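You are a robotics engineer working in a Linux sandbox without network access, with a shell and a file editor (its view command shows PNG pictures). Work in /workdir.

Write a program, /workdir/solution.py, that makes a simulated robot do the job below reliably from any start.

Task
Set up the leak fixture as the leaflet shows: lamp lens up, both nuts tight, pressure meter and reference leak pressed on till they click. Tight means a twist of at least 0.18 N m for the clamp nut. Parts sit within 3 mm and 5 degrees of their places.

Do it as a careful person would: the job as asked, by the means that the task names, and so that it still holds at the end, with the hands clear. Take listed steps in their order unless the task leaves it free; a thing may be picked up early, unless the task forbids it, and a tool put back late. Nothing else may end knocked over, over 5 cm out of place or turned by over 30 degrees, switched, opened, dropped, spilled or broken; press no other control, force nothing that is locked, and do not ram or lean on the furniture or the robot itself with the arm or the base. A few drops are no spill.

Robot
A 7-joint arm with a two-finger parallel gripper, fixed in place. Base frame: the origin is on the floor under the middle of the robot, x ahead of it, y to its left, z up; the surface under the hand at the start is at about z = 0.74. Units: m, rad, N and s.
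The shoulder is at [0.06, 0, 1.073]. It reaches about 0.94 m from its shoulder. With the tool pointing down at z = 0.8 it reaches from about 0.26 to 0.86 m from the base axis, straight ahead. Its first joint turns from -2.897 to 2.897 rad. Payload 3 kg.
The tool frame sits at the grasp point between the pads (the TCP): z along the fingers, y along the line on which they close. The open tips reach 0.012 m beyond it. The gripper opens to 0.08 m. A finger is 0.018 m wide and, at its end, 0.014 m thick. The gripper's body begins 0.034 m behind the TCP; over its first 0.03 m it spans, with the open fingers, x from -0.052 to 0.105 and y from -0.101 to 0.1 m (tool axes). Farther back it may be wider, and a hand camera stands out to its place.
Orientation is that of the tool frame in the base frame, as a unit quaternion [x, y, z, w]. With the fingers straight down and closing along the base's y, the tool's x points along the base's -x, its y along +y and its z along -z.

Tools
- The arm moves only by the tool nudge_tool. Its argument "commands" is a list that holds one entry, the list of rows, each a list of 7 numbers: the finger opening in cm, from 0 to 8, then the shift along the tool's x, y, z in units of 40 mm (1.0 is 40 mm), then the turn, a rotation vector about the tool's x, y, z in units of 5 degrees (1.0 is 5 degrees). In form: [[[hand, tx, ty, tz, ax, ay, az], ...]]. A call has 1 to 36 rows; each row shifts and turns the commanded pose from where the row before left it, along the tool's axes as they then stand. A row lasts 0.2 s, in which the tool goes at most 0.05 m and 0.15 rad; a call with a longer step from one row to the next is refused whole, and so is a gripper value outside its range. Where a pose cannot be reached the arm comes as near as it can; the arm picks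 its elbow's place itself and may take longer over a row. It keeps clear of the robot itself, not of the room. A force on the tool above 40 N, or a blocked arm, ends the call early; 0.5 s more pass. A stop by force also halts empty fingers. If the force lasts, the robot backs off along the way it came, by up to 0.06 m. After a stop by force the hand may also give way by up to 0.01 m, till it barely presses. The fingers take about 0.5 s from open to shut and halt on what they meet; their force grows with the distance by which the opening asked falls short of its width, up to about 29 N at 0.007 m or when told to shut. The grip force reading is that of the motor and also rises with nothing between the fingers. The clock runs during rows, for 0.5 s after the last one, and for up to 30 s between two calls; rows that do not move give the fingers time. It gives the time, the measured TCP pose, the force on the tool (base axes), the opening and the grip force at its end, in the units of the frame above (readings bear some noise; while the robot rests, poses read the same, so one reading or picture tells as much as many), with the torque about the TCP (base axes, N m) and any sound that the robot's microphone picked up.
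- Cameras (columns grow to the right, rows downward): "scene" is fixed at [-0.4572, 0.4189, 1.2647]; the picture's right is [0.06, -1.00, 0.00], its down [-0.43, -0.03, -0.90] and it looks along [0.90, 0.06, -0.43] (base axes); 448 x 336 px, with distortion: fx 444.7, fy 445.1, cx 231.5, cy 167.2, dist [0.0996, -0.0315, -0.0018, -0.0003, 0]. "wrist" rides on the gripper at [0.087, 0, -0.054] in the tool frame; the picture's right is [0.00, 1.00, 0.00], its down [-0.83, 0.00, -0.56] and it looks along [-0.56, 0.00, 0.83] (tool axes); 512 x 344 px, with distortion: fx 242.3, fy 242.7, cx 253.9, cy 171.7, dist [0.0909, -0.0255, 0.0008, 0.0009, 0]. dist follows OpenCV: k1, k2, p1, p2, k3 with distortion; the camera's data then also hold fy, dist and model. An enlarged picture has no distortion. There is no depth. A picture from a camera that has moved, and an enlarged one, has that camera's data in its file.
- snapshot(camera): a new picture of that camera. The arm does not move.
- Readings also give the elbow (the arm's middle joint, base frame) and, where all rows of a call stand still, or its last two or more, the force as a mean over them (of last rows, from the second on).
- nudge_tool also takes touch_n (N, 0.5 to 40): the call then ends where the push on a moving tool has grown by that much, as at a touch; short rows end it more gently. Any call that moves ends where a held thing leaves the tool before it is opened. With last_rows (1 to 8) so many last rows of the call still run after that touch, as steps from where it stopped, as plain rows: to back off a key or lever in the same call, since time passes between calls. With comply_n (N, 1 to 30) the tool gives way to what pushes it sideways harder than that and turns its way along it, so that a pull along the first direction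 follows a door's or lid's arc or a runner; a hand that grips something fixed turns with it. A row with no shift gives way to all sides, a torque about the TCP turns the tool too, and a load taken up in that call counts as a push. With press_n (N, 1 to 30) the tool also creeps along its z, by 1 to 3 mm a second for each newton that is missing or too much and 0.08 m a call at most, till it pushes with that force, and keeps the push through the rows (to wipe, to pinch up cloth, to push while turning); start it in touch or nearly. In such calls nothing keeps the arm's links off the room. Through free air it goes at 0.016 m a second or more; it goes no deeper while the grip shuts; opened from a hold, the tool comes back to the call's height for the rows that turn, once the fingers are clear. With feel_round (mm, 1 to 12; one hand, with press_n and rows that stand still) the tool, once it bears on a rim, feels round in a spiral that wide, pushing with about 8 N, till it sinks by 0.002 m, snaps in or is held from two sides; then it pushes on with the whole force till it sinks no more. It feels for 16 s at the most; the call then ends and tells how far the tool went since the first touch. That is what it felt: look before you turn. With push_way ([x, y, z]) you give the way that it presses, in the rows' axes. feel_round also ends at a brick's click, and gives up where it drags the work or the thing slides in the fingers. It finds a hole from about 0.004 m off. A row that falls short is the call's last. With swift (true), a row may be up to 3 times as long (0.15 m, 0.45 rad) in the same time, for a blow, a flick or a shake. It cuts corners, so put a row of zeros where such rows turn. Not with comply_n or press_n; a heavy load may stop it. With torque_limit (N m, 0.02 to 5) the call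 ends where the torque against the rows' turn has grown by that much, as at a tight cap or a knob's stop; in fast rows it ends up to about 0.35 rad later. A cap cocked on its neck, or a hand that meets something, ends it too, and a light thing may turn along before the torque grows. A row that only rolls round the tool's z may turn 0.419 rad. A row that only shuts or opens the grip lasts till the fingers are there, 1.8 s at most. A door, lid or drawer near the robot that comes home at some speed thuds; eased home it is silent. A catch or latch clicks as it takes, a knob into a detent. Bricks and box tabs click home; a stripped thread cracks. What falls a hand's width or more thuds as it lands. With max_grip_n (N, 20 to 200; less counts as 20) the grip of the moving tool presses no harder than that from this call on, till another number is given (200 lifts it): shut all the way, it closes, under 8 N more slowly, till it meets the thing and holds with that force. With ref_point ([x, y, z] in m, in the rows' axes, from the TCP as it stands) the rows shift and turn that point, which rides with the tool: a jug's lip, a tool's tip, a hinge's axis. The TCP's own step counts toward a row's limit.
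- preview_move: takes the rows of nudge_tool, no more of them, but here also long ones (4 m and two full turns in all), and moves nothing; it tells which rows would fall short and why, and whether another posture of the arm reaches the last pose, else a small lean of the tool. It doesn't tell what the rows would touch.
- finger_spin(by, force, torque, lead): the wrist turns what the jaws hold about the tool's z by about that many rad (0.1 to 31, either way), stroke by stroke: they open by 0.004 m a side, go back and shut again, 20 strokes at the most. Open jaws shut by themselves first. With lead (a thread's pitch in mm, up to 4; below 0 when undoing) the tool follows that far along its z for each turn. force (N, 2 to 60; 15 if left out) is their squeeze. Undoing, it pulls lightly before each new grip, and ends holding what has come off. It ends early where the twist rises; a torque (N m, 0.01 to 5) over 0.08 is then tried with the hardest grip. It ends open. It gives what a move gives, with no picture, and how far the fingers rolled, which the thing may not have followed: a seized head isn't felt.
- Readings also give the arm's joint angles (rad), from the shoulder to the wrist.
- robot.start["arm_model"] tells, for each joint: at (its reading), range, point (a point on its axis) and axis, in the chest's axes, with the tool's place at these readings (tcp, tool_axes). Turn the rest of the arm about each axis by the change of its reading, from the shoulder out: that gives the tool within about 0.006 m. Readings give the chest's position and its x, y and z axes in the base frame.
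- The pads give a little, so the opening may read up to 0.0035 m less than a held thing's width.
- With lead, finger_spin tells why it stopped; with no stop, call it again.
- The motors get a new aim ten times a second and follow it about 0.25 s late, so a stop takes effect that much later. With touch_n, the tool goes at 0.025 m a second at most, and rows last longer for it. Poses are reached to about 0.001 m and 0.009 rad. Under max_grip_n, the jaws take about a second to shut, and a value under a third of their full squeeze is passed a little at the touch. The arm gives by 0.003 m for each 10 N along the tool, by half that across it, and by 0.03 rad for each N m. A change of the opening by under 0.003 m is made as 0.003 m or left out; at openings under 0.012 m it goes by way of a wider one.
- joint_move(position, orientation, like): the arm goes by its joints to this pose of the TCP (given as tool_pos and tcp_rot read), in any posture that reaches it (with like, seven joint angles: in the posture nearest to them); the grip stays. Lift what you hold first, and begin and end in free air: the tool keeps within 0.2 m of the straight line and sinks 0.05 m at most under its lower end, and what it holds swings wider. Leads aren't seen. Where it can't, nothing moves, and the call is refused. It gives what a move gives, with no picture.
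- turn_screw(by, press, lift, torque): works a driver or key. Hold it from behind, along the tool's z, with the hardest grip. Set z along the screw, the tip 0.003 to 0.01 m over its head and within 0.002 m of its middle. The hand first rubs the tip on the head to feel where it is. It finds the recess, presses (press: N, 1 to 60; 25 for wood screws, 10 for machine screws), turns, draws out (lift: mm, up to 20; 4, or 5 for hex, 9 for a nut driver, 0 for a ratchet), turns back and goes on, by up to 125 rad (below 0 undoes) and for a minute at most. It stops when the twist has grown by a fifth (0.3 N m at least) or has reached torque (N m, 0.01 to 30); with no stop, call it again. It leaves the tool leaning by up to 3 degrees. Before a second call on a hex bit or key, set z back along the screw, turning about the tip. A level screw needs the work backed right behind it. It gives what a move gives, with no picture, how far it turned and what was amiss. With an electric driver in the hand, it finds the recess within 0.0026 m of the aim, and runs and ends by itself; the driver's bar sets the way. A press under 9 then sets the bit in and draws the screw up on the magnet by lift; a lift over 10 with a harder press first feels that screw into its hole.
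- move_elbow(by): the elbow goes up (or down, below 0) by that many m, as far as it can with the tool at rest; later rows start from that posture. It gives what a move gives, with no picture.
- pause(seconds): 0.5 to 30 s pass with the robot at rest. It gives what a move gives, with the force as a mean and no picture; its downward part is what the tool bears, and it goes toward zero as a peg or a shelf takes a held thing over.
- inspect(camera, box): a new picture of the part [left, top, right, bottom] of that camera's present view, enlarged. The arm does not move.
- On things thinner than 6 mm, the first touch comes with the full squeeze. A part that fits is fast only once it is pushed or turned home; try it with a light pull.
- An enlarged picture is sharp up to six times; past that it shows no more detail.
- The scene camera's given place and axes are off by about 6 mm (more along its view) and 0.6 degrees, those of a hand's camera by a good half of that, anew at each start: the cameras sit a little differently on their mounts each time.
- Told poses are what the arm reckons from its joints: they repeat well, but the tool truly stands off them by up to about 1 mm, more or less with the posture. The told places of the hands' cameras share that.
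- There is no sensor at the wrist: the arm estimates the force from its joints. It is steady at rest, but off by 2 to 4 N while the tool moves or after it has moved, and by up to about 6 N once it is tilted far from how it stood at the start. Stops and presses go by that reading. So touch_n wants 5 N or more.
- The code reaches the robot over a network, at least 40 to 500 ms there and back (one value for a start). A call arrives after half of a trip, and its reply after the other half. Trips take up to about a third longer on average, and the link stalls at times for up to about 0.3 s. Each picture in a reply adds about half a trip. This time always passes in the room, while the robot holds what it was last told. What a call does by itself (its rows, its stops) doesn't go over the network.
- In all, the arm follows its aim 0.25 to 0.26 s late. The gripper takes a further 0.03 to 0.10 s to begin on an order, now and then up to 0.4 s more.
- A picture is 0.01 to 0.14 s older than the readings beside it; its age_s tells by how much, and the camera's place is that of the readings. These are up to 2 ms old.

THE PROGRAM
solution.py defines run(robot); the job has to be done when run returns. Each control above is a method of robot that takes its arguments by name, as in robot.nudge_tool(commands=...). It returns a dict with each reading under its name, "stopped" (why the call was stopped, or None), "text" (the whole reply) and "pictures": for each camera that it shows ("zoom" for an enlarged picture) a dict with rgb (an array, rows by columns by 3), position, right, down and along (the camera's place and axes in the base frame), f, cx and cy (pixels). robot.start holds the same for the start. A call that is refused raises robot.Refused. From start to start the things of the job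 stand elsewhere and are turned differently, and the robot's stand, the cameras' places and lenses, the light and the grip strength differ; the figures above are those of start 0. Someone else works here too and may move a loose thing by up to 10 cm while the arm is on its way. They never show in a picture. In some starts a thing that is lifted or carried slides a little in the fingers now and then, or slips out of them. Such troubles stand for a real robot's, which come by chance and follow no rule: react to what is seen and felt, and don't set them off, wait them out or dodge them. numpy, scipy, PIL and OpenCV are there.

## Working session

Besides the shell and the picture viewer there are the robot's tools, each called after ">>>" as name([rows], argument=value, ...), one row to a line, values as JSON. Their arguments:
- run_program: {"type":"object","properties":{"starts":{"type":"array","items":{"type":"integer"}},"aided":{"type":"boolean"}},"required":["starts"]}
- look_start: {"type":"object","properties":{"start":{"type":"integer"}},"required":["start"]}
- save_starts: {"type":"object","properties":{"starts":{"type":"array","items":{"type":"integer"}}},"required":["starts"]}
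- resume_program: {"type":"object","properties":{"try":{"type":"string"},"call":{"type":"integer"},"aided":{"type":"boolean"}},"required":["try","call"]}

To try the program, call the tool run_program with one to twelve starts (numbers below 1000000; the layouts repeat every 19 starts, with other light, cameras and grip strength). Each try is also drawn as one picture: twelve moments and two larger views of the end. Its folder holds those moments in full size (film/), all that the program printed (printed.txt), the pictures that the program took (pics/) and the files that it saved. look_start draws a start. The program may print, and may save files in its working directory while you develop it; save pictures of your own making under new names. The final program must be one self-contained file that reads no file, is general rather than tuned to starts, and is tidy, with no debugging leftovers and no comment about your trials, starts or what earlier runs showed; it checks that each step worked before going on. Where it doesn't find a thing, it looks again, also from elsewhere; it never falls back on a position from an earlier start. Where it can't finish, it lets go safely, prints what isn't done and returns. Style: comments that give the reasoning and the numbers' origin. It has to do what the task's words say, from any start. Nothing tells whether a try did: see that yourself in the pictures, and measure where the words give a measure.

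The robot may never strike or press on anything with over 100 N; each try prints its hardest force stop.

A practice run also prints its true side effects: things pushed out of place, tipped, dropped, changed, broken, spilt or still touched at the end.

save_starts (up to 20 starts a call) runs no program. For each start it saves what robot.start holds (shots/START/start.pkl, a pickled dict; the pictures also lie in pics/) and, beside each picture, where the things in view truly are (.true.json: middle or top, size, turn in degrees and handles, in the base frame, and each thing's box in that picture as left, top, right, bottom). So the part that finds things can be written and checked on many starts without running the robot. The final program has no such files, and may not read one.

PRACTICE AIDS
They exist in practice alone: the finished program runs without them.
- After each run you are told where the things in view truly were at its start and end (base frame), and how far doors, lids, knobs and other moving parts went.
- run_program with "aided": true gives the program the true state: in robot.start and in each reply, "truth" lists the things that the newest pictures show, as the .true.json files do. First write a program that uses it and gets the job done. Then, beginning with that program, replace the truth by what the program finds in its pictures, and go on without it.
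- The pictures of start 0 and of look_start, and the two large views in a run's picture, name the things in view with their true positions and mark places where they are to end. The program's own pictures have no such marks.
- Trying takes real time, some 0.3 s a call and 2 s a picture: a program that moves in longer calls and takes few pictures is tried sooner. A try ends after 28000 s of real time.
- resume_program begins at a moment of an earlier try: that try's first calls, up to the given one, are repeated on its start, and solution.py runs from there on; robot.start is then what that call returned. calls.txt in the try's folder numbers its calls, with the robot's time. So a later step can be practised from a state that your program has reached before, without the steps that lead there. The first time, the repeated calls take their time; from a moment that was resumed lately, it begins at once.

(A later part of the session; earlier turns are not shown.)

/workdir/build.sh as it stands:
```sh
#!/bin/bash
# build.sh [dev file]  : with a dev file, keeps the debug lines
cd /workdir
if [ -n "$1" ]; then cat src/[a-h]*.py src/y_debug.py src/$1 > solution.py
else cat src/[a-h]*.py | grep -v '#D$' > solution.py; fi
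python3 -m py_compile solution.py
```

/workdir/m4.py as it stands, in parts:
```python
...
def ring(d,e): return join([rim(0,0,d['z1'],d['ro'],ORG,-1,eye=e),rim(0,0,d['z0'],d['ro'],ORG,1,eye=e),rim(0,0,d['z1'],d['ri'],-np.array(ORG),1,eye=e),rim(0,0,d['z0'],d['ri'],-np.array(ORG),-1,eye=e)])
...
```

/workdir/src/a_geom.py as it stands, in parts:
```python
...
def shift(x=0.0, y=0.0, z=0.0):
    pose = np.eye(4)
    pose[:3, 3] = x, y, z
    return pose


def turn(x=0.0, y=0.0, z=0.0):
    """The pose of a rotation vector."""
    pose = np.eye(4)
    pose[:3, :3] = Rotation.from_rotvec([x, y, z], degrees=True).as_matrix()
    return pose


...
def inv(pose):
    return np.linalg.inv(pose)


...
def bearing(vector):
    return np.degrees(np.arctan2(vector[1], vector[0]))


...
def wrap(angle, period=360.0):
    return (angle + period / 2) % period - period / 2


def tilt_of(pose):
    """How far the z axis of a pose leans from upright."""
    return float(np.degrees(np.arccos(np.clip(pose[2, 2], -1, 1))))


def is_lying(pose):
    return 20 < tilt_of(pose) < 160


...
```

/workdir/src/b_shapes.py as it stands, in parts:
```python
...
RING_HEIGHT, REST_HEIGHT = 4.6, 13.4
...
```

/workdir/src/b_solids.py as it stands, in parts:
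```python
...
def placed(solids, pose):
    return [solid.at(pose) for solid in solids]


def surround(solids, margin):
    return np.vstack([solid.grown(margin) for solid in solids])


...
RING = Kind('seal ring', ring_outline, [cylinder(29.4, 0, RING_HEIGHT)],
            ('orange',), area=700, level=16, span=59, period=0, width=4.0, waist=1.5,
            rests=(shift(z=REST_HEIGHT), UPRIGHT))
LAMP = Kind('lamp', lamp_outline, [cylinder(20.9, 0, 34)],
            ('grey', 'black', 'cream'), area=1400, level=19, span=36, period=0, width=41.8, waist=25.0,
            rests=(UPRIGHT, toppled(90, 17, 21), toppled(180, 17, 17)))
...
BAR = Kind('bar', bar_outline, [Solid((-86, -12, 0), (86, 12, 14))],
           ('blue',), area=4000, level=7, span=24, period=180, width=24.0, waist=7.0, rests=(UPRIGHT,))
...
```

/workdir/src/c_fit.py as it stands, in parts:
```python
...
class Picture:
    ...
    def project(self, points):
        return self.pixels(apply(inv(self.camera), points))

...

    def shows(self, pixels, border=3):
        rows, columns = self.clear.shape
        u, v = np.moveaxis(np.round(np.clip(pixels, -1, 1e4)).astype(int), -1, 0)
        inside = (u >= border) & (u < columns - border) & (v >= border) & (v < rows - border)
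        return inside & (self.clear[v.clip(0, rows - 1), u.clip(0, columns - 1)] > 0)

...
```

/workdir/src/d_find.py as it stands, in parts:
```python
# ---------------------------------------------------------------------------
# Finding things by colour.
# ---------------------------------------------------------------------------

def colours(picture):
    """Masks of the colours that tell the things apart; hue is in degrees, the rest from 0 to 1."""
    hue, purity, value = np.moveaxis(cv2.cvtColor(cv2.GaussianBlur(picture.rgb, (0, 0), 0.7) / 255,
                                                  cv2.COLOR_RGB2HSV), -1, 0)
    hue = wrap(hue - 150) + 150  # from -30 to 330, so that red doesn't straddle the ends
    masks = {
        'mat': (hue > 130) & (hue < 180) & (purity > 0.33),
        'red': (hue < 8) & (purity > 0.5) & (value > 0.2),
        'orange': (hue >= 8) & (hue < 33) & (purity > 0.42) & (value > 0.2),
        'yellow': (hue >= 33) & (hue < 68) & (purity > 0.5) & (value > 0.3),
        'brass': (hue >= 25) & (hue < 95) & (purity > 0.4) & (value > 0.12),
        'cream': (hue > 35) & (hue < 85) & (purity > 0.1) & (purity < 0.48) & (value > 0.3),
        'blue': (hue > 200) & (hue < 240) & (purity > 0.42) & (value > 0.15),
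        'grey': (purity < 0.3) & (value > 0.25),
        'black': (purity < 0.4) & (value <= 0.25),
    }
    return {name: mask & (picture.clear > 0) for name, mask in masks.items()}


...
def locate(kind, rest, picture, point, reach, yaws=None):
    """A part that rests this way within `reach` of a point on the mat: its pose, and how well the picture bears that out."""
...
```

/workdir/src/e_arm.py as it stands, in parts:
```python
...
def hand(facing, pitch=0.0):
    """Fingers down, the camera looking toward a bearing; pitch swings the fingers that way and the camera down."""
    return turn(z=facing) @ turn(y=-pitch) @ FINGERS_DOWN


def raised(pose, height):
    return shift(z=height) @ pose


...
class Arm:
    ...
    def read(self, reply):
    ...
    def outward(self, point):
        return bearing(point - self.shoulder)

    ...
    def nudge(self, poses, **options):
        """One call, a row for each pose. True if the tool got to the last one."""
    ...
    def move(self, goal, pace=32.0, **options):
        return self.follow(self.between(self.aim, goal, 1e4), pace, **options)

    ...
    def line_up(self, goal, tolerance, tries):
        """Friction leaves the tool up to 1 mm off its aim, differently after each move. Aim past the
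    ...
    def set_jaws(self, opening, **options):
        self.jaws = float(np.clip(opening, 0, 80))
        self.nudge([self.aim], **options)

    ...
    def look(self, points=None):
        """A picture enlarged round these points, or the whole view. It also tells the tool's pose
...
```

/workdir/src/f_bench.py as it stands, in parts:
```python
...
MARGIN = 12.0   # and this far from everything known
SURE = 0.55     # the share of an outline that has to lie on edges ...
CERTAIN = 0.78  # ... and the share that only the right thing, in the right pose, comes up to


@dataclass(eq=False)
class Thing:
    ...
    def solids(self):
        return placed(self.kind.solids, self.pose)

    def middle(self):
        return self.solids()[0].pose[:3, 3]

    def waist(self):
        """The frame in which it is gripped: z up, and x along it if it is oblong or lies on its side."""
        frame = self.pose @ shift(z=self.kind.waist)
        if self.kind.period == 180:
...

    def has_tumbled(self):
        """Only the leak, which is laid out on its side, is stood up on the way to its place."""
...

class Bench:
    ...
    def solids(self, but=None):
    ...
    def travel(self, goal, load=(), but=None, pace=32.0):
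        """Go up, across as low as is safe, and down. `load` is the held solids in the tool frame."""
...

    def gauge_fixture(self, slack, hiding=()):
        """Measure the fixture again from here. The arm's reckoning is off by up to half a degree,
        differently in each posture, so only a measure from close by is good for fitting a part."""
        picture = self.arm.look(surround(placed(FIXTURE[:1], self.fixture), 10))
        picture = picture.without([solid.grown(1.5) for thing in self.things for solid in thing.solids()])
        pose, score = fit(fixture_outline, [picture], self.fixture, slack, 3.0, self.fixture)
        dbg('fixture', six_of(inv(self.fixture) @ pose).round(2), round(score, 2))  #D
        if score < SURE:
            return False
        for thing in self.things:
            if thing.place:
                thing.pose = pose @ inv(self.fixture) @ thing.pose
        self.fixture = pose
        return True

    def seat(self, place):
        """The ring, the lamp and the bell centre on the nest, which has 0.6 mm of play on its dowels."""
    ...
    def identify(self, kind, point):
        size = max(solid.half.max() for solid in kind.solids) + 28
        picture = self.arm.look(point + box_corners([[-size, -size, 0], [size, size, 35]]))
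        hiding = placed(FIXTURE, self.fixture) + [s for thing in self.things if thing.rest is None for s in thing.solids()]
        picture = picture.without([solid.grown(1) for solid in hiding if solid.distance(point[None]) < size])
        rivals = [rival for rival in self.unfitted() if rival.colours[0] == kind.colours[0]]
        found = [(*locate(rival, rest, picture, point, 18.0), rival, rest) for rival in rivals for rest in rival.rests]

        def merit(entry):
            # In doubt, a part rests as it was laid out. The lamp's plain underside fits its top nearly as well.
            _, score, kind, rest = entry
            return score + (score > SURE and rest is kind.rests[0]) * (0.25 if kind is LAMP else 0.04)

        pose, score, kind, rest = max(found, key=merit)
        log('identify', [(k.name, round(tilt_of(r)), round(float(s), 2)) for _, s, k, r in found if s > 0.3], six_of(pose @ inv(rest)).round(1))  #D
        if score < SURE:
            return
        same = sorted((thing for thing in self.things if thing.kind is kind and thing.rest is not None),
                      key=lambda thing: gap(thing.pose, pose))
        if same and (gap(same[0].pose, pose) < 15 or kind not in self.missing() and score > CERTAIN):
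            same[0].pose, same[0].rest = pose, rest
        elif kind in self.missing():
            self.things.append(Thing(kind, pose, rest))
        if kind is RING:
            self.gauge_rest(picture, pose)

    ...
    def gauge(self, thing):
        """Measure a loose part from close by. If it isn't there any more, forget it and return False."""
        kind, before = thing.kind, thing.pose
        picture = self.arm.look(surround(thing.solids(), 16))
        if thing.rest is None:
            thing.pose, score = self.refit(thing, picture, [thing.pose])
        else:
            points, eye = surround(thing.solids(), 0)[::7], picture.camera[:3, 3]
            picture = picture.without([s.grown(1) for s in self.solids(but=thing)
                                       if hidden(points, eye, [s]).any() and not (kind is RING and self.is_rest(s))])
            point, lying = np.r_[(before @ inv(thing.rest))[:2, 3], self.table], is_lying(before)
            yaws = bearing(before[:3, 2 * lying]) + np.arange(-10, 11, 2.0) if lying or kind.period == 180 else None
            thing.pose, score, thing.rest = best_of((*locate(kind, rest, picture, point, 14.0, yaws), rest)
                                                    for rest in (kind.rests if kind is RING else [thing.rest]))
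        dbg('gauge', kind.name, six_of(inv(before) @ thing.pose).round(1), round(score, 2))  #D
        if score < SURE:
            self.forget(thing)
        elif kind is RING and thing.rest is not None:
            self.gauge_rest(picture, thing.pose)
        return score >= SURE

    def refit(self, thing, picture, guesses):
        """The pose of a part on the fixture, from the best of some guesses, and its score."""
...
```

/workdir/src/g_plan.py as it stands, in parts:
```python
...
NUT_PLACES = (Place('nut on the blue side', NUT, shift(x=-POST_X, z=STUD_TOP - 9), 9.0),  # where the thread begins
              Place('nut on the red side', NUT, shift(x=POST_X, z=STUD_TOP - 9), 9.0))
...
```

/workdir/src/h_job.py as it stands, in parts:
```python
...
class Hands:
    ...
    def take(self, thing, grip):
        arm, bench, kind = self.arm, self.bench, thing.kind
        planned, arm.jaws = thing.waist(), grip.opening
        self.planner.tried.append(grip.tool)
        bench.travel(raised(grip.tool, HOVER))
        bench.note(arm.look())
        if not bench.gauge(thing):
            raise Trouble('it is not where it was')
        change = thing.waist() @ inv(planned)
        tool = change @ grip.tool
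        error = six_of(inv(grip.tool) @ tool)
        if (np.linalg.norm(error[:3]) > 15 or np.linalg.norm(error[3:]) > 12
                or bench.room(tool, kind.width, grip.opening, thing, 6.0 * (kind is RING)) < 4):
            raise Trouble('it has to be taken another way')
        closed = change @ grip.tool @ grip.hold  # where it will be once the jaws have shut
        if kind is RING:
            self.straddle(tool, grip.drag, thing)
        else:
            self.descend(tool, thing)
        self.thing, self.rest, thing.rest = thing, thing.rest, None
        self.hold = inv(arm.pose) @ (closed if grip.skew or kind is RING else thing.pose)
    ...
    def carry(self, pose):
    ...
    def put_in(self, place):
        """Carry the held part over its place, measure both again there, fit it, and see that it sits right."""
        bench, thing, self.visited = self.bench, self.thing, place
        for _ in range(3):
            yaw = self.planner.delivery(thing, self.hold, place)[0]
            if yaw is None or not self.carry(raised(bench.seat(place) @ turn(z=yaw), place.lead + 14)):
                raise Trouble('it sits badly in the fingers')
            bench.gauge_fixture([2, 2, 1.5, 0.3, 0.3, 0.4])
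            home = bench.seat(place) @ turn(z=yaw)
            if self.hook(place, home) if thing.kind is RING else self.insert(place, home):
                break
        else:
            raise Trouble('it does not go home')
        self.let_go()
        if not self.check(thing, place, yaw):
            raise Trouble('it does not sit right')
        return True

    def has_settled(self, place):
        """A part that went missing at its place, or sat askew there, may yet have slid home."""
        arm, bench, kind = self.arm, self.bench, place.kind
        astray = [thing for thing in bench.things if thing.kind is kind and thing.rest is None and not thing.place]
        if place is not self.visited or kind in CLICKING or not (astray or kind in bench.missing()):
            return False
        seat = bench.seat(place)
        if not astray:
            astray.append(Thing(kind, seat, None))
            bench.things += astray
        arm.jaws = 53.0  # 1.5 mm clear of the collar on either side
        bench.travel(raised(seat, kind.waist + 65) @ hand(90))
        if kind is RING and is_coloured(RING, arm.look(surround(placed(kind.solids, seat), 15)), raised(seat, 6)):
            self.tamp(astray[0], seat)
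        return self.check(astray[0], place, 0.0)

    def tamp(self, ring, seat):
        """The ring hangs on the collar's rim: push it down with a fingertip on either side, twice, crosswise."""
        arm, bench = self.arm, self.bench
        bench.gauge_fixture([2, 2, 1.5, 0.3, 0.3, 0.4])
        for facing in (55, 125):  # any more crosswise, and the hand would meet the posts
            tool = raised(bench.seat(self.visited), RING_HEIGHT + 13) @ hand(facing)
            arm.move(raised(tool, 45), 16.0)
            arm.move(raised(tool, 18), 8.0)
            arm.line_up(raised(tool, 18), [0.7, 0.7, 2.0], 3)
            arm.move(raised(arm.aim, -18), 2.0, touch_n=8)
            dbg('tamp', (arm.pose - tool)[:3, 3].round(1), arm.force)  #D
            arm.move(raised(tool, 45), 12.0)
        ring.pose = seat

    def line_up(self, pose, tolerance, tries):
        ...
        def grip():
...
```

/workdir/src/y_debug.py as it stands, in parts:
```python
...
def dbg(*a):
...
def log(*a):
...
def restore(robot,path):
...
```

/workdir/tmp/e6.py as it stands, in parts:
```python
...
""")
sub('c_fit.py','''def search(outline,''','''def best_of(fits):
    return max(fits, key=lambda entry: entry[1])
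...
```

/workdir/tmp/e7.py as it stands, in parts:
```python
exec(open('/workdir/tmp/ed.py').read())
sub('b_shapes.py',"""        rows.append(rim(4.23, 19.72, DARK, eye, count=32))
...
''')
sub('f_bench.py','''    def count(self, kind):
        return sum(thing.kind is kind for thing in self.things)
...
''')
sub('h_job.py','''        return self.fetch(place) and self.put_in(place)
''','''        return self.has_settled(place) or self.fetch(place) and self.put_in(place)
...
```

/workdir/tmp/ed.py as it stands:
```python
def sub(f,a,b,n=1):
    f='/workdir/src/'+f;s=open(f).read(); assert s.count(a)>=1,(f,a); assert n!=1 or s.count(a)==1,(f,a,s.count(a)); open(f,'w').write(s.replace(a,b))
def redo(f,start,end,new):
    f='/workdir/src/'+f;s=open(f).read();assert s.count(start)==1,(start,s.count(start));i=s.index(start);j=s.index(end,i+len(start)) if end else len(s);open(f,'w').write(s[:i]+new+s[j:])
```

View /workdir/tmp/a.png

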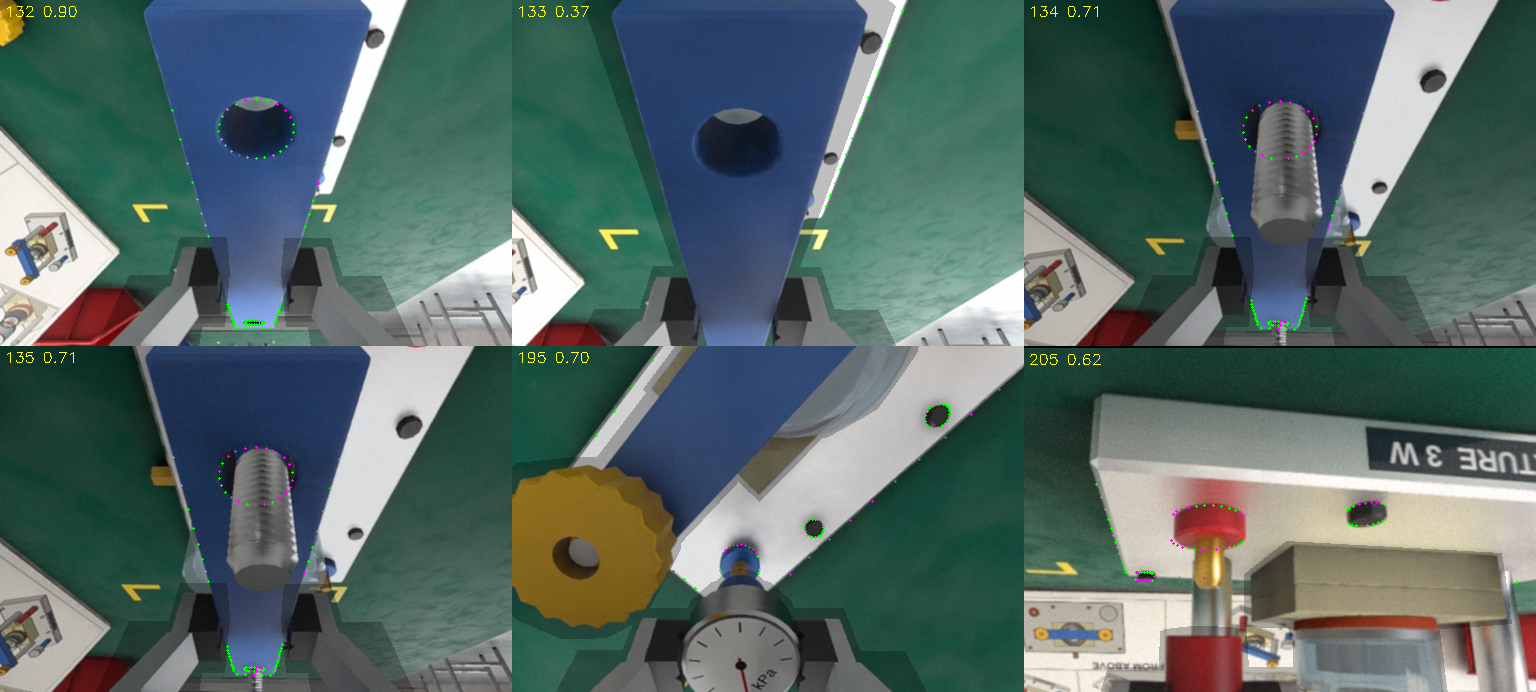

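```bash
cd /workdir && python3 - <<'EOF'
exec(open('tmp/ed.py').read())
# recognition shared by identify and gauge
s=open('src/d_find.py').read()
s+='''

def recognise(kinds, picture, point, reach):
    """Which of some kinds of part is at a point on the mat, and how it rests there: pose, score, kind and rest."""
    def merit(entry):
        # In doubt, a part rests as it was laid out. The lamp's plain underside fits its top nearly as well.
        _, score, kind, rest = entry
        return score + (score > SURE and rest is kind.rests[0]) * (0.25 if kind is LAMP else 0.04)

    found = [(*locate(kind, rest, picture, point, reach), kind, rest) for kind in kinds for rest in kind.rests]
    log('recognise', [(k.name, round(tilt_of(r)), round(float(s), 2)) for _, s, k, r in found if s > 0.3], point.round())  #D
    return max(found, key=merit)
'''
s=s.replace('''def colours(picture):''','''SURE = 0.55     # the share of an outline that has to lie on edges ...
CERTAIN = 0.78  # ... and the share that only the right thing, in the right pose, comes up to


def colours(picture):''').replace('# Finding things by colour.','# Finding things by colour and outline.')
open('src/d_find.py','w').write(s)
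sub('f_bench.py','''SURE = 0.55     # the share of an outline that has to lie on edges ...
CERTAIN = 0.78  # ... and the share that only the right thing, in the right pose, comes up to
''','')
redo('f_bench.py','''        found = [(*locate(rival''','''        same = sorted(''','''        pose, score, kind, rest = recognise(rivals, picture, point, 18.0)
        if score < SURE or not picture.frames(surround(placed(kind.solids, pose), -3)):
            return
''')
redo('f_bench.py','''            point, lying = np.r_[(before''','''        dbg('gauge', kind.name''','''            point, lying = np.r_[(before @ inv(thing.rest))[:2, 3], self.table], is_lying(before)
            if kind is RING or thing.has_tumbled():  # how these rest is easily mistaken from afar
                thing.pose, score, _, thing.rest = recognise([kind], picture, point, 14.0)
            else:
                yaws = bearing(before[:3, 2 * lying]) + np.arange(-10, 11, 2.0) if lying or kind.period == 180 else None
                thing.pose, score = locate(kind, thing.rest, picture, point, 14.0, yaws)
''')
sub('c_fit.py','''    def shows(self, pixels, border=3):''','''    def frames(self, points):
        """Whether none of these points is cut off by the picture's border."""
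        pixels = self.project(points)
        return np.all((pixels >= 0) & (pixels <= self.clear.shape[::-1]))

    def shows(self, pixels, border=3):''')
sub('h_job.py','''        if (np.linalg.norm(error[:3]) > 15 or np.linalg.norm(error[3:]) > 12
                or bench.room''','''        if (np.linalg.norm(error[:3]) > 15 or np.linalg.norm(error[3:]) > 12 or abs(tilt_of(thing.pose) - tilt) > 12
                or bench.room''')
sub('h_job.py','''        planned, arm.jaws = thing.waist(), grip.opening
''','''        planned, tilt, arm.jaws = thing.waist(), tilt_of(thing.pose), grip.opening
''')
sub('h_job.py','''            bench.gauge_fixture([2, 2, 1.5, 0.3, 0.3, 0.4])
            home =''','''            if not bench.gauge_fixture() and thing.kind is BAR:  # it can hide the whole plate: look past it
                self.carry(bench.seat(place) @ shift(y=-40, z=place.lead + 14) @ turn(z=yaw))
                bench.gauge_fixture()
            home =''')
s=open('src/h_job.py').read().replace("gauge_fixture([2, 2, 1.5, 0.3, 0.3, 0.4])","gauge_fixture()");open('src/h_job.py','w').write(s)
sub('f_bench.py','def gauge_fixture(self, slack, hiding=()):','def gauge_fixture(self, slack=(2, 2, 1.5, 0.3, 0.3, 0.4)):')
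sub('h_job.py','self.tamp(astray[0], seat)','self.tamp(astray[0], place)')
sub('h_job.py','def tamp(self, ring, seat):','def tamp(self, ring, place):')
sub('h_job.py','bench.seat(self.visited), RING_HEIGHT','bench.seat(place), RING_HEIGHT')
sub('h_job.py','        ring.pose = seat\n','        ring.pose = bench.seat(place)\n')
EOF
./build.sh z_full.py; cat src/b_shapes.py
```

```text
# ---------------------------------------------------------------------------
# Outlines. Each thing is described by the edges that a camera at `eye` (in the
# thing's own frame, z up from its foot) sees of it. An edge is a table with one
# row per point: place, tangent, outward direction, and the mix of red, green
# and blue that falls off outward across it. All sizes are measured on enlarged
# pictures from the calibrated hand camera, to about 0.2 mm.
# ---------------------------------------------------------------------------

LIGHT = np.array([0.33, 0.33, 0.33])
DARK = -LIGHT
RED = np.array([0.5, -0.5, 0.0])
BLUE = np.array([-0.5, 0.0, 0.5])
ORANGE = np.array([0.6, -0.3, -0.3])
YELLOW = np.array([0.4, 0.2, -0.6])
EITHER = np.zeros(3)  # any change of colour: the ground behind the edge varies
CLOSE = 220.0  # from farther off, edges under a millimetre apart run together

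POST_X, STUD_TOP, BAR_SEAT = 70.0, 112.3, 80.6
PLATE_TOP, DOWEL_TOP = 20.0, 37.6
PORT_X, PORT_Y, PORT_TOP, NIPPLE_TOP = 80.0, -52.0, 28.0, 42.0
NEST_DECK, NEST_TOP, NEST_FLOOR = 25.4, 37.0, 14.0
RING_HEIGHT, REST_HEIGHT = 4.6, 13.4


def edge(points, tangents, outward, colour):
    return np.hstack(np.broadcast_arrays(points, tangents, outward, colour))


def rim(radius, z, colour, eye, half=None, at=(0.0, 0.0), count=40):
    """A level circle, or its half that is 'near' to the eye or 'far' from it."""
    angles = np.linspace(0, 2 * np.pi, count, endpoint=False)
    outward = np.stack([np.cos(angles), np.sin(angles), 0 * angles], 1)
    points = radius * outward + [*at, z]
    rows = edge(points, np.cross(UP, outward), outward, colour)
    if half is None:
        return rows
    facing = np.sum(outward * unit((eye - points) * [1, 1, 0]), 1)
    return rows[facing > 0.15 if half == 'near' else facing < -0.15]


def line(a, b, outward, colour, count):
    a, b = np.array(a, float), np.array(b, float)
    return edge(a + np.linspace(0.07, 0.93, count)[:, None] * (b - a), unit(b - a), outward, colour)


def flanks(radius, low, high, colour, eye, at=(0.0, 0.0), count=8):
    """The two straight sides of a cylinder's silhouette."""
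    toward = eye[:2] - at
    spread = np.degrees(np.arccos(min(radius / np.linalg.norm(toward), 1.0)))
    sides = [heading(bearing(toward) + way * spread) for way in (1, -1)]
    return np.vstack([line(radius * s + [*at, low], radius * s + [*at, high], s, colour, count) for s in sides])


def drum(radius, low, high, colour, eye, at=(0.0, 0.0), count=40):
    """The two round ends of a cylinder's silhouette."""
    return np.vstack([rim(radius, low, colour, eye, 'near' if eye[2] > low else 'far', at, count),
                      rim(radius, high, colour, eye, 'far' if eye[2] > high else 'near', at, count)])


def past(rows, eye, radius, *levels):
    """Those of some edges that the eye sees past level discs round the axis."""
    way = (np.array(levels)[:, None] - rows[:, 2]) / (eye[2] - rows[:, 2] + 1e-9)
    crossing = rows[:, :2] + way[..., None] * (eye[:2] - rows[:, :2])
    return rows[~((way > 0) & (way < 1) & (np.linalg.norm(crossing, axis=-1) < radius)).any(0)]


def steepness(eye, z):
    """How steeply the eye looks down on a level: 0 from the side, below 0 from underneath."""
    return (eye[2] - z) / np.linalg.norm(eye[:2])


def block(x0, x1, y0, y1, low, high, colour, eye, spacing=6.0):
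    """The level edges of a block's silhouette, and the top edges of the sides that face the eye."""
    corners = np.array([[x0, y0, 0], [x1, y0, 0], [x1, y1, 0], [x0, y1, 0]], float)
    rows = []
    for a, b in zip(corners, np.roll(corners, -1, 0)):
        outward = np.cross(unit(b - a), UP)
        count = max(5, int(np.linalg.norm(b - a) / spacing))
        facing = unit(eye - (a + b) / 2) @ outward
        z = UP * (low if facing > 0 else high)
        rows.append(line(a + z, b + z, outward, colour, count))
        if facing > 0.3:
            rows.append(line(a + UP * high, b + UP * high, outward, EITHER, count // 2))
    return np.vstack(rows)


def finger_outline(opening):
    """In the tool frame: the crisp edges of the pale fingers and their dark pads, from the pads' faces."""
    edges = (((8.22, 9.42, 12.0), (8.37, 9.37, -4.2), (0, -1, 0), LIGHT),
             ((8.2, 14.32, 10.5), (8.46, 14.32, -4.8), (0, 1, 0), LIGHT),
             ((8.9, 7.99, -5.21), (-9.35, 7.97, -5.21), (0, -1, 0), LIGHT),
             ((8.57, 15.18, -4.61), (9.9, 25.04, -21.51), (0, 1, 0), LIGHT),
             ((-9.44, 7.75, -4.93), (-10.32, 13.04, -13.95), (0, -1, 0), LIGHT),
             ((6.5, 10.1, 12.03), (6.26, 13.59, 12.21), (0, 0, 1), LIGHT),
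             ((-8.01, 2.0, -5.3), (-8.23, 8.0, -5.35), (-1, 0, 0), DARK))
    rows = np.vstack([line(a, b, outward, colour, 14) for a, b, outward, colour in edges])
    rows[:, 1] += opening / 2
    return np.vstack([rows, rows * ([1, -1, 1] * 3 + [1, 1, 1])])


def fixture_outline(eye):
    """Origin under the centre hole, x from the blue port to the red one, y toward the leaflet."""
    rows = [rim(2.85, PLATE_TOP, DARK, eye, count=12)]
    for side, colour in ((1, RED), (-1, BLUE)):
        rows += [drum(4.7, 20.6, 23.6, DARK, eye, at, 20) for at in ((side * 38, -66), (side * 100, 34))]
        rows.append(drum(10.63, 20.8, 27.35, colour, eye, (side * PORT_X, PORT_Y), 28))
    for a, b, outward in (((110, -77.7), (110, 44.1), (1, 0, 0)), ((-110, -77.7), (-110, 44.1), (-1, 0, 0)),
                          ((-110, -77.7), (110, -77.7), (0, -1, 0)), ((-110, 44.1), (110, 44.1), (0, 1, 0))):
        if (eye - [*a, 0]) @ outward < 0:  # only the far edges stand clean against the mat
            rows.append(line([*a, PLATE_TOP], [*b, PLATE_TOP], outward, LIGHT, 14))
    return np.vstack(rows)


def leaflet_outline(eye):
    """The foot of the leaflet and the lowest part of its sides; z runs up the sheet."""
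    return np.vstack([line((-210, 0, 0), (210, 0, 0), (0, 0, -1), LIGHT, 24)]
                     + [line((x, 0, 0), (x, 0, 80), (x / 210, 0, 0), LIGHT, 10) for x in (-210, 210)])


def nest_outline(eye):
    return np.vstack([block(-44, 44, -29, 29, 0.5, NEST_DECK, EITHER, eye), rim(21.9, 35.5, DARK, eye)]
                     + [rim(3.6, NEST_DECK, DARK, eye, at=(x, 0), count=16) for x in (-35, 35)])


def ring_outline(eye):
    return np.vstack([drum(29.4, 0.3, RING_HEIGHT, ORANGE, eye, count=48),
                      rim(25.4, RING_HEIGHT, -ORANGE, eye, 'near', count=48),
                      rim(25.4, 0.3, -ORANGE, eye, 'far', count=48)])


def lamp_outline(eye):
    """The black body, and the lens with its yellow chip. Seen at a flat angle, an end glares all over."""
    steep = steepness(eye, 34)
    rows = [drum(20.8, 0.4, 33.6, EITHER, eye, count=28)]
    if steep > 0.05:
        rows += [rim(16.4, 32.8, LIGHT, eye, 'far'), rim(16.4, 34.1, LIGHT, eye, 'near'),
                 rim(5.0, 33.6, YELLOW, eye, count=20) if steep > 0.5 else rim(20.0, 34.0, LIGHT, eye, 'near')]
    if -2 < steep < 0.5:
        rows.append(flanks(21.0, 1, 33, EITHER, eye))
    if steepness(eye, 0) < -0.1:
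        rows.append(rim(20.0, 0.0, EITHER, eye, 'near', count=16))
    return np.vstack(rows)


def bell_outline(eye):
    """The glass, which looks darker along its lowest 3.7 mm, and the steel boss on it."""
    rows = [rim(29.05, 3.7, EITHER, eye, 'near', count=48), flanks(29.05, 4, 24, EITHER, eye, count=4)]
    if eye[2] < 30:
        rows += [drum(28.9, 0.1, 25.2, EITHER, eye, count=48), rim(29.05, 0.0, EITHER, eye, 'near', count=32)]
        if steepness(eye, 0) < -0.3:
            rows.append(rim(26.5, 0.0, EITHER, eye, count=48))
        return np.vstack(rows)
    rows += [rim(28.7, 25.2, EITHER, eye, 'far', count=48), rim(11.64, 29.45, EITHER, eye, 'far')]
    if np.linalg.norm(eye) < CLOSE:
        rows += [rim(radius, z, colour, eye, 'near', count=32) for radius, z, colour in (
            (29.05, 0.0, EITHER), (29.05, 25.1, EITHER), (11.6, 26.1, DARK), (11.15, 29.9, EITHER))]
    return np.vstack(rows)


def bar_outline(eye):
    return np.vstack([block(-85.9, 85.9, -12, 12, 0.4, 13.9, BLUE, eye)]
                     + [rim(5.75, 13.9, DARK, eye, at=(x, 0), count=24) for x in (-POST_X, POST_X)])


def nut_outline(eye):
    """18 teeth between radii 14.8 and 16.1 on a brass boss 6.4 high, and the bore."""
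    corners = np.array([(16.14, 14.84)[k % 2] * heading(10 * k) for k in range(37)])
    middles, tangents = (corners[1:] + corners[:-1]) / 2, unit(np.diff(corners, axis=0))
    facing = np.sum(unit(middles) * unit((eye - middles) * [1, 1, 0]), 1)
    rows = [edge(middles + z * UP, tangents, np.cross(tangents, UP), YELLOW)[side * np.sign(eye[2] - z) * facing > 0.35]
            for z, side in ((6.4, 1), (19.35, -1))]
    if steepness(eye, 20) > 0.1:
        rows.append(rim(4.23, 19.72, DARK if steepness(eye, 20) < 3 else EITHER, eye, count=32))  # or light shows through
    if -1 < steepness(eye, 20) < 0.5:
        rows += [flanks(16.0, 6.4, 19.35, YELLOW, eye, count=5),
                 past(np.vstack([flanks(9.0, 0.5, 6, EITHER, eye, count=3), rim(8.9, 0.4, EITHER, eye, 'near', count=28)]),
                      eye, 16.0, 6.4)]
    if steepness(eye, 0) < -0.1:
        rows = [past(np.vstack(rows), eye, 9.3, 0.0, 3.0), rim(8.9, 0.4, EITHER, eye, 'far', count=28),
                rim(4.2, 0.8, DARK, eye, 'far', count=32)]
    return np.vstack(rows)


def meter_outline(eye):
    """The white dial, its black hub and the steel case, whose side mirrors the mat if it is seen steeply.
    The blue foot, which from above merges with its port, counts only from the side and from underneath."""
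    steep, close = steepness(eye, 40), np.linalg.norm(eye) < CLOSE
    rows = [rim(18.9, 38.3, EITHER, eye, 'near')] if steep > -0.7 else []
    if close or steep < 0.5:
        rows.append(rim(18.8, 24.1, EITHER, eye, 'near'))
    if steep > 0.15:
        rows.append(rim(1.77, 39.7, DARK, eye, count=16))
        rows += ([rim(16.94, 39.6, LIGHT, eye, count=48), rim(17.8, 39.2, DARK, eye, 'near')] if close
                 else [rim(18.1, 39.0, LIGHT, eye, 'far', count=48)])
    if steep < 0.5:
        foot = np.vstack([rim(11.0, 0.5, BLUE, eye, 'near' if eye[2] > 0 else 'far'), flanks(11.0, 1, 18, BLUE, eye)])
        rows += [past(foot, eye, 19.0, 24.0), flanks(18.9, 24.5, 38, EITHER, eye, count=3)]
    if steepness(eye, 0) < -0.2:
        rows += [past(rim(18.8, 24.1, EITHER, eye, 'far'), eye, 11.3, 0.0, 6.0, 12.0, 18.0),
                 rim(4.85, 1.0, DARK, eye, count=20)]
    return np.vstack(rows)


def leak_outline(eye):
    """z runs from the socket's mouth to the brass tip. Seen end on, the mouth merges with its port."""
    end_on = steepness(eye, 40) > 2
    shoulder = (10.4, 39.1) if abs(steepness(eye, 40)) > 1 else (9.5, 40.0)  # the two edges of a chamfer
    rows = [rim(*shoulder, RED, eye, 'far' if eye[2] > 40 else 'near')]
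    if eye[2] > 60 and np.linalg.norm(eye) < CLOSE:  # the tip, the shoulder, and the groove between the halves
        rows += [rim(5.95, 43.1, -RED, eye, None if end_on else 'near'), rim(10.45, 38.9, EITHER, eye, 'near'),
                 rim(10.45, 19.0, LIGHT, eye, 'near', count=60), rim(11.0, 18.8, DARK, eye, 'near', count=60)]
    if not end_on:
        rows += [flanks(11.0, 1, 18, RED, eye, count=10), flanks(10.5, 20, 39, RED, eye, count=10),
                 rim(11.0, 0.5, RED, eye, 'near' if eye[2] > 0 else 'far')]
    return np.vstack(rows)
```

```bash
cd /workdir && cat off.py | head -40; grep -l 'left the tool' runs/*/log.txt | wc -l; for f in $(grep -l 'left the tool' runs/0[2-4]*/log.txt); do d=$(dirname $f); awk -v d=$d '/closed/{c=$1} /plan /{k=$3" "$4} /slipped/{printf "%s %s %.1f | ", d, k, $1-c}' $d/dbg.txt; done | sed 's#runs/##g'
```

```text
import pickle,glob,sys
for f in ['a_geom','b_shapes','b_solids','c_fit','d_find','e_arm','f_bench','g_plan']: exec(open(f'/workdir/src/{f}.py').read())
from lib import tile,save
np.set_printoptions(suppress=True,linewidth=200)
def unpack(d):
    p=Picture.__new__(Picture);p.__dict__.update(d);p.rgb=p.rgb.astype(np.float32);return p
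def overlay(p,outline,pose,k=1.5,im=None):
    if im is None:
        im=p.rgb.copy();im[p.clear==0]*=.75;im=cv2.resize(im.astype(np.uint8),None,fx=k,fy=k,interpolation=cv2.INTER_CUBIC)
    e=p.edges(outline,inv(p.camera)@pose,.6) if outline else None
    if e:
        _,px,n,off,hit,sc=e
        for u,o,h in zip(px,off,hit): cv2.circle(im,tuple(np.round((u+.5)*k-.5).astype(int).tolist()),1,(0,255,0) if h and abs(o)<max(1,.35*sc) else (255,0,255),-1)
    return im
def survey_log(st):
    L=pickle.load(open(glob.glob(f'/workdir/runs/01[01]_start{st}/log.pkl')[0],'rb'))
    L['survey']=[unpack(d) for d in L['survey']];L['first']=unpack(L['first']);return L
import json
def truth_of(st):
    T={}
    for f in glob.glob(f'/workdir/shots/{st%19}/pics/*.true.json'):
        for t in json.load(open(f))['things']: T[(t['name'],tuple(t['centre']))]=t
    for t in survey_log(st%19)['truth']: T[(t['name'],tuple(t['centre']))]=t
    return list(T.values())
def tpose(t):
    return shift(1000*t['centre'][0],1000*t['centre'][1],740+(13.4 if t['name']=='seal ring' else 0))@turn(z=t['yaw'])
def dbg(*a): pass
def log(*a): pass
NAMES={'nylon nest':NEST,'seal ring':RING,'deck lamp':LAMP,'test bell':BELL,'clamp bar':BAR,'clamp nut':NUT,'pressure meter':METER,'reference leak':LEAK}
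def true_bench(st):
    L=survey_log(st)
    class R: start=L['start']
    b=Bench(Arm(R));b.fixture=L['F'];b.table=L['F'][2,3];b.leaflet=spot_leaflet(L['survey'],L['F'])[0]
    for t in truth_of(st):
        P=shift(1000*t['centre'][0],1000*t['centre'][1],b.table)@turn(z=t['yaw'])
        if t['name']=='seal rest': b.rest=P
        k=NAMES.get(t['name'])
        if k and not any(x.kind is k and gap(x.pose@inv(x.rest),P)<8 for x in b.things): b.things.append(Thing(k,P@k.rests[0],k.rests[0]))
    return b
20
033_start23 seal ring 5.5 | 033_start24 bar True 3.1 | 033_start34 reference leak 6.8 | 033_start35 reference leak 12.0 | 033_start37 lamp True 4.1 | 035_start39 reference leak 12.8 | 035_start50 nest True 4.4 | 035_start51 nut True 2.9 | 035_start53 reference leak 10.1 | 041_start8 lamp False 4.8 | 047_start57 nut True 4.9 | 047_start57 pressure meter 3.7 | 047_start62 nest True 3.3 | 047_start62 nest True 1.4 | 047_start62 reference leak 4.1 | awk: fatal: cannot open file `runs/023_start3/dbg.txt' for reading: No such file or directory
awk: fatal: cannot open file `runs/024_start3/dbg.txt' for reading: No such file or directory
awk: fatal: cannot open file `runs/025_start3/dbg.txt' for reading: No such file or directory
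```

```bash
cd /workdir && tail -3 runs/047_start57/calls.txt; grep CHECKPOINT runs/047_start57/log.txt | tail -3; cat > src/z_t.py <<'EOF'


def run(robot):
    hands=restore(robot,'047_start57/cp_11.pkl');arm,bench=hands.arm,hands.bench
    arm.read(robot.start);arm.aim=arm.pose
    for place in NUT_PLACES:
        nut=next(t for t in bench.things if t.place is place)
        g=shift(*nut.pose[:2,3],nut.pose[2,3]+19.5)@hand(arm.outward(nut.middle()))
        arm.jaws=42.;bench.travel(raised(g,32));arm.move(g,5.);arm.line_up(g,[.7,.7,1.5],3)
        arm.set_jaws(0,max_grip_n=200);out=[arm.reply['torque'][2]]
        for d in [.5]*10+[2]*8+[8]*4:
            arm.nudge([arm.aim@turn(z=-d)]);out.append(arm.reply['torque'][2])
        print(place.name,np.round(out,2).tolist())
        arm.set_jaws(42);arm.move(raised(arm.aim,40),12.)
EOF
./build.sh z_t.py
```

```text
355 939.1 s inspect
356 941.2 s nudge_tool
357 947.0 s nudge_tool
 748.8 CHECKPOINT 10 268
 804.1 CHECKPOINT 11 275
 860.5 CHECKPOINT 12 312
```

>>> resume_program(try="047_start57", call=357)

```text
start 57: the program ran to its end; ended at 1007 s after 56 calls; force stops 0; side effects: none; picture: runs/048_start57/film.png
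truly, at the start (base frame, m): nylon nest middle [0.302, 0.602, 0.758], turned 61.0 degrees; seal ring middle [0.233, 0.748, 0.755], turned 157.0 degrees; deck lamp middle [0.132, 0.661, 0.757], turned 36.0 degrees; test bell middle [0.455, 0.704, 0.755], turned -133.0 degrees; clamp bar middle [0.805, 0.28, 0.747], turned 77.0 degrees; pressure meter middle [0.607, 0.147, 0.759], turned 138.0 degrees; reference leak middle [0.595, 0.336, 0.751], turned 59.0 degrees; clamp nut middle [0.644, 0.577, 0.75], turned 132.0 degrees; clamp nut middle [0.697, 0.521, 0.75], turned -71.0 degrees
truly, at the end (base frame, m): nylon nest middle [0.506, 0.506, 0.778], turned -45.0 degrees; seal ring middle [0.507, 0.506, 0.788], turned 177.0 degrees; deck lamp middle [0.506, 0.506, 0.792], turned 38.0 degrees; test bell middle [0.506, 0.506, 0.806], turned -90.0 degrees; clamp bar middle [0.506, 0.505, 0.829], turned 135.0 degrees; pressure meter middle [0.412, 0.525, 0.788], turned -36.0 degrees; reference leak middle [0.525, 0.412, 0.79], turned -63.0 degrees; clamp nut middle [0.456, 0.555, 0.846], turned 121.0 degrees; clamp nut middle [0.555, 0.456, 0.846], turned 140.0 degrees; leaflet middle [0.669, 0.776, 0.873], turned -44.0 degrees
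nut on the blue side [-0.13, -0.07, 0.02, -0.12, -0.18, -0.05, -0.27, -0.21, -0.03, -0.26, -0.19, -0.02, 0.29, 0.11, 0.16, 0.42, -0.1, -0.31, -0.35, -0.17, -0.2, -0.04, -0.16]
nut on the red side [0.03, 0.14, 0.1, -0.02, -0.22, -0.02, -0.23, -0.21, -0.29, -0.06, 0.14, -0.45, -0.05, -0.24, -0.15, 0.17, -0.12, -0.25, -0.24, 0.1, -0.03, 0.12, 0.04]
```

```bash
cd /workdir && cat > src/z_t.py <<'EOF'


def run(robot):
    hands=restore(robot,'047_start57/cp_11.pkl');arm,bench=hands.arm,hands.bench
    arm.read(robot.start);arm.aim=arm.pose
    def tq():
        T=[robot.pause(seconds=0.5)['torque'][2] for _ in range(14)]
        return round(float(np.mean(T)),2)
    for place in NUT_PLACES:
        nut=next(t for t in bench.things if t.place is place)
        g=shift(*nut.pose[:2,3],nut.pose[2,3]+19.5)@hand(arm.outward(nut.middle()))
        arm.jaws=42.;bench.travel(raised(g,32));arm.move(g,5.);arm.line_up(g,[.7,.7,1.5],3)
        print('long pauses',[robot.pause(seconds=10)['torque'][2] for _ in range(4)])
        out=[tq()];arm.set_jaws(0,max_grip_n=200);out.append(tq());ang=[]
        def yaw():
            nut.pose,s=bench.refit(nut,arm.look(surround(nut.solids(),8)),[nut.pose]);return round(float(wrap(bearing(nut.pose[:3,0]),20)),1),round(float(bearing(arm.pose[:3,0])),1)
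        ang.append(yaw())
        for d in [1]*3+[2]*3+[4]*3+[8]*2:
            arm.nudge([arm.aim@turn(z=-d)]);out.append(tq());ang.append(yaw())
        print(place.name,out,ang)
        arm.set_jaws(42);arm.move(raised(arm.aim,40),12.)
EOF
./build.sh z_t.py
```

```text
(no output)
```

>>> resume_program(try="047_start57", call=357)

```text
start 57: the program ran to its end; ended at 1518 s after 430 calls; force stops 0; side effects: none; picture: runs/049_start57/film.png
truly, at the start (base frame, m): nylon nest middle [0.302, 0.602, 0.758], turned 61.0 degrees; seal ring middle [0.233, 0.748, 0.755], turned 157.0 degrees; deck lamp middle [0.132, 0.661, 0.757], turned 36.0 degrees; test bell middle [0.455, 0.704, 0.755], turned -133.0 degrees; clamp bar middle [0.805, 0.28, 0.747], turned 77.0 degrees; pressure meter middle [0.607, 0.147, 0.759], turned 138.0 degrees; reference leak middle [0.595, 0.336, 0.751], turned 59.0 degrees; clamp nut middle [0.644, 0.577, 0.75], turned 132.0 degrees; clamp nut middle [0.697, 0.521, 0.75], turned -71.0 degrees
truly, at the end (base frame, m): nylon nest middle [0.506, 0.506, 0.778], turned -45.0 degrees; seal ring middle [0.507, 0.506, 0.788], turned 177.0 degrees; deck lamp middle [0.506, 0.506, 0.792], turned 38.0 degrees; test bell middle [0.506, 0.506, 0.806], turned -90.0 degrees; clamp bar middle [0.506, 0.505, 0.829], turned 135.0 degrees; pressure meter middle [0.412, 0.525, 0.788], turned -36.0 degrees; reference leak middle [0.525, 0.412, 0.79], turned -63.0 degrees; clamp nut middle [0.456, 0.555, 0.846], turned 106.0 degrees; clamp nut middle [0.555, 0.456, 0.846], turned 124.0 degrees; leaflet middle [0.669, 0.776, 0.873], turned -44.0 degrees
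long pauses [0.04, 0.04, 0.04, 0.04]
nut on the blue side [0.04, 0.07, 0.11, 0.05, 0.07, 0.16, 0.1, -0.01, 0.11, -0.28, -0.11, 0.0, 0.04] [(4.8, -125.2), (5.0, -124.3), (5.2, -123.3), (5.4, -122.1), (5.6, -120.3), (5.1, -118.2), (5.5, -116.2), (5.1, -112.2), (5.8, -108.4), (9.7, -104.6), (-1.9, -96.4), (6.2, -88.3)]
long pauses [-0.02, -0.01, -0.02, -0.02]
nut on the red side [-0.02, 0.25, 0.16, 0.2, 0.12, 0.12, 0.1, -0.08, -0.01, 0.02, 0.02, -0.0, 0.1] [(-9.7, -136.9), (-9.9, -136.2), (-9.6, -135.1), (-9.2, -134.1), (-8.0, -132.2), (-5.6, -130.2), (-3.5, -128.3), (-0.0, -124.2), (4.3, -120.3), (8.4, -116.4), (-3.4, -108.3), (3.8, -100.4)]
```

```bash
cd /workdir && grep -E 'finger_spin' runs/047_start57/log.txt | sed -E 's/Q .* EQ//' | cut -c1-260; grep -E 'finger_spin' runs/047_start57/calls.txt; cat > src/z_t.py <<'EOF'


def run(robot):
    def nuts():
        r=robot.snapshot(camera='scene')
        return [(t['yaw'],round(t['centre'][2]*1000,2)) for t in r['truth'] if t['name']=='clamp nut']
    print(nuts())
    for T in (.06,.1,.14,.18,.22,.26,.3,.3,.35,.4,.5,.7):
        r=robot.finger_spin(by=8,force=15,torque=T,lead=1.25)
        print(T,r['fingers rolled'],r['strokes'],(r['stopped'] or '')[:70],nuts())
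EOF
./build.sh z_t.py
```

```text
 316.7 #226 finger_spin {'by': 31, 'force': 15, 'torque': 0.3, 'lead': 1.25}  -> 382.1 0.0483 0.0 [-0.3, -0.5, 1.8] [-0.12, 0.09, -0.09]  fingers rolled: 17.802 | strokes: 7
 393.0 #233 finger_spin {'by': 31, 'force': 15, 'torque': 0.3, 'lead': 1.25}  -> 459.4 0.0483 0.0 [-0.3, -0.3, 1.8] [0.18, -0.05, -0.1]  fingers rolled: 17.802 | strokes: 7
 471.7 #242 finger_spin {'by': 31, 'force': 15, 'torque': 0.3, 'lead': 1.25}  -> 504.6 0.0486 0.0 [1.3, 0.8, -0.4] [-0.05, 0.08, 0.16]  fingers rolled: 2.601 | strokes: 5 | stopped: the twist at the wrist rose to the torque asked for
 514.8 #250 finger_spin {'by': 31, 'force': 15, 'torque': 0.3, 'lead': 1.25}  -> 579.4 0.0476 0.0 [-0.5, 0.6, 0.5] [0.1, -0.05, -0.01]  fingers rolled: 17.977 | strokes: 7
 589.8 #255 finger_spin {'by': 31, 'force': 15, 'torque': 0.3, 'lead': 1.25}  -> 654.5 0.0483 0.0 [0.5, 0.6, 0.3] [0.12, 0.12, -0.1]  fingers rolled: 17.802 | strokes: 7
 665.6 #262 finger_spin {'by': 31, 'force': 15, 'torque': 0.3, 'lead': 1.25}  -> 730.8 0.0486 0.0 [-0.9, 1.0, 0.6] [-0.25, -0.07, 0.01]  fingers rolled: 8.343 | strokes: 8
 734.1 #266 finger_spin {'by': 31, 'force': 15, 'torque': 0.3, 'lead': 1.25}  -> 746.6 0.0473 0.2 [1.2, 0.2, 1.2] [0.01, 0.21, 0.09]  fingers rolled: 0.035 | strokes: 2 | stopped: the twist at the wrist rose to the torque asked for
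 753.5 #273 finger_spin {'by': 31, 'force': 15, 'torque': 0.3, 'lead': 1.25}  -> 801.9 0.0486 0.1 [0.5, 1.7, 1.5] [-0.22, 0.01, -0.06]  fingers rolled: 5.253 | strokes: 7 | stopped: the twist at the wrist rose to the torque asked for
226 382.1 s finger_spin
233 459.4 s finger_spin
242 504.6 s finger_spin
250 579.4 s finger_spin
255 654.5 s finger_spin
262 730.8 s finger_spin
266 746.6 s finger_spin
273 801.9 s finger_spin
```

>>> resume_program(try="047_start57", call=241, aided=true)

```text
start 57: the program ran to its end; ended at 752 s after 25 calls; force stops 0; side effects: none; picture: runs/050_start57/film.png
truly, at the start (base frame, m): nylon nest middle [0.302, 0.602, 0.758], turned 61.0 degrees; seal ring middle [0.233, 0.748, 0.755], turned 157.0 degrees; deck lamp middle [0.132, 0.661, 0.757], turned 36.0 degrees; test bell middle [0.455, 0.704, 0.755], turned -133.0 degrees; clamp bar middle [0.805, 0.28, 0.747], turned 77.0 degrees; pressure meter middle [0.607, 0.147, 0.759], turned 138.0 degrees; reference leak middle [0.595, 0.336, 0.751], turned 59.0 degrees; clamp nut middle [0.644, 0.577, 0.75], turned 132.0 degrees; clamp nut middle [0.697, 0.521, 0.75], turned -71.0 degrees
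truly, at the end (base frame, m): nylon nest middle [0.506, 0.506, 0.778], turned -45.0 degrees; seal ring middle [0.507, 0.506, 0.788], turned 177.0 degrees; deck lamp middle [0.506, 0.506, 0.792], turned 38.0 degrees; test bell middle [0.506, 0.506, 0.806], turned -90.0 degrees; clamp bar middle [0.506, 0.505, 0.829], turned 135.0 degrees; pressure meter middle [0.607, 0.147, 0.759], turned 138.0 degrees; reference leak middle [0.595, 0.336, 0.751], turned 59.0 degrees; clamp nut middle [0.456, 0.555, 0.846], turned 81.0 degrees; leaflet middle [0.669, 0.776, 0.873], turned -44.0 degrees; seal rest middle [0.233, 0.748, 0.746], turned 67.0 degrees
[(-122.0, 846.0), (119.0, 853.0)]
0.06 1.85 3 the twist at the wrist rose to the torque asked for [(119.0, 846.0), (119.0, 853.0)]
0.1 0.035 2 the twist at the wrist rose to the torque asked for [(108.0, 846.0), (119.0, 853.0)]
0.14 0.035 2 the twist at the wrist rose to the torque asked for [(107.0, 846.0), (119.0, 853.0)]
0.18 0.035 2 the twist at the wrist rose to the torque asked for [(101.0, 846.0), (119.0, 853.0)]
0.22 0.035 2 the twist at the wrist rose to the torque asked for [(100.0, 846.0), (119.0, 853.0)]
0.26 0.017 2 the twist at the wrist rose to the torque asked for [(94.0, 846.0), (119.0, 853.0)]
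0.3 1.1 3 the twist at the wrist rose to the torque asked for [(92.0, 846.0), (119.0, 853.0)]
0.3 0.942 3 the twist at the wrist rose to the torque asked for [(93.0, 846.0), (119.0, 853.0)]
0.35 3.019 5 the twist at the wrist rose to the torque asked for [(86.0, 846.0), (119.0, 853.0)]
0.4 3.491 4 the twist at the wrist rose to the torque asked for [(84.0, 846.0), (119.0, 853.0)]
0.5 7.313 5 the twist at the wrist rose to the torque asked for [(83.0, 846.0), (119.0, 853.0)]
0.7 7.994 4  [(81.0, 846.0), (119.0, 853.0)]
```

```bash
cd /workdir && tail -1 runs/047_start67/calls.txt; grep -h spun runs/047_start67/dbg.txt | cut -c1-60; cat > src/z_t.py <<'EOF'


def run(robot):
    hands=restore(robot,'047_start67/cp_11.pkl');arm,bench=hands.arm,hands.bench
    arm.read(robot.start);arm.aim=arm.pose
    def nuts():
        r=robot.snapshot(camera='wrist')
        return [t['yaw'] for t in r['truth'] if t['name']=='clamp nut' and np.linalg.norm(1000*np.array(t['centre'][:2])-arm.pose[:2,3])<10]
    for place in NUT_PLACES[::-1]:
        nut=next(t for t in bench.things if t.place is place)
        g=shift(*nut.pose[:2,3],nut.pose[2,3]+19.5)@hand(arm.outward(nut.middle()))
        arm.jaws=42.;bench.travel(raised(g,32));arm.move(g,5.);arm.line_up(g,[.7,.7,1.5],3)
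        print(place.name,nuts())
        for T in (.1,.18,.22,.26,.3,.35,.45):
            r=arm.read(robot.finger_spin(by=4,force=15,torque=T,lead=1.25))
            print(T,r['fingers rolled'],r['strokes'],(r['stopped'] or '')[:30],nuts())
        arm.aim=arm.pose;arm.jaws=arm.opening;arm.move(raised(arm.aim,40),12.)
EOF
./build.sh z_t.py
```

```text
334 839.4 s nudge_tool
 420.2 spun 17.977 False 3.9 1.0 fingers rolled: 17.977 | st
 496.1 spun 17.802 False 0.3 1.0 fingers rolled: 17.802 | st
 532.6 spun 2.339 True -0.2 0.97 fingers rolled: 2.339 | str
 602.5 spun 17.802 False 3.9 0.98 fingers rolled: 17.802 | s
 677.9 spun 17.802 False 0.2 1.0 fingers rolled: 17.802 | st
 713.0 spun 2.583 True -0.2 0.98 fingers rolled: 2.583 | str
 754.5 spun 2.164 True -0.2 0.93 fingers rolled: 2.164 | str
```

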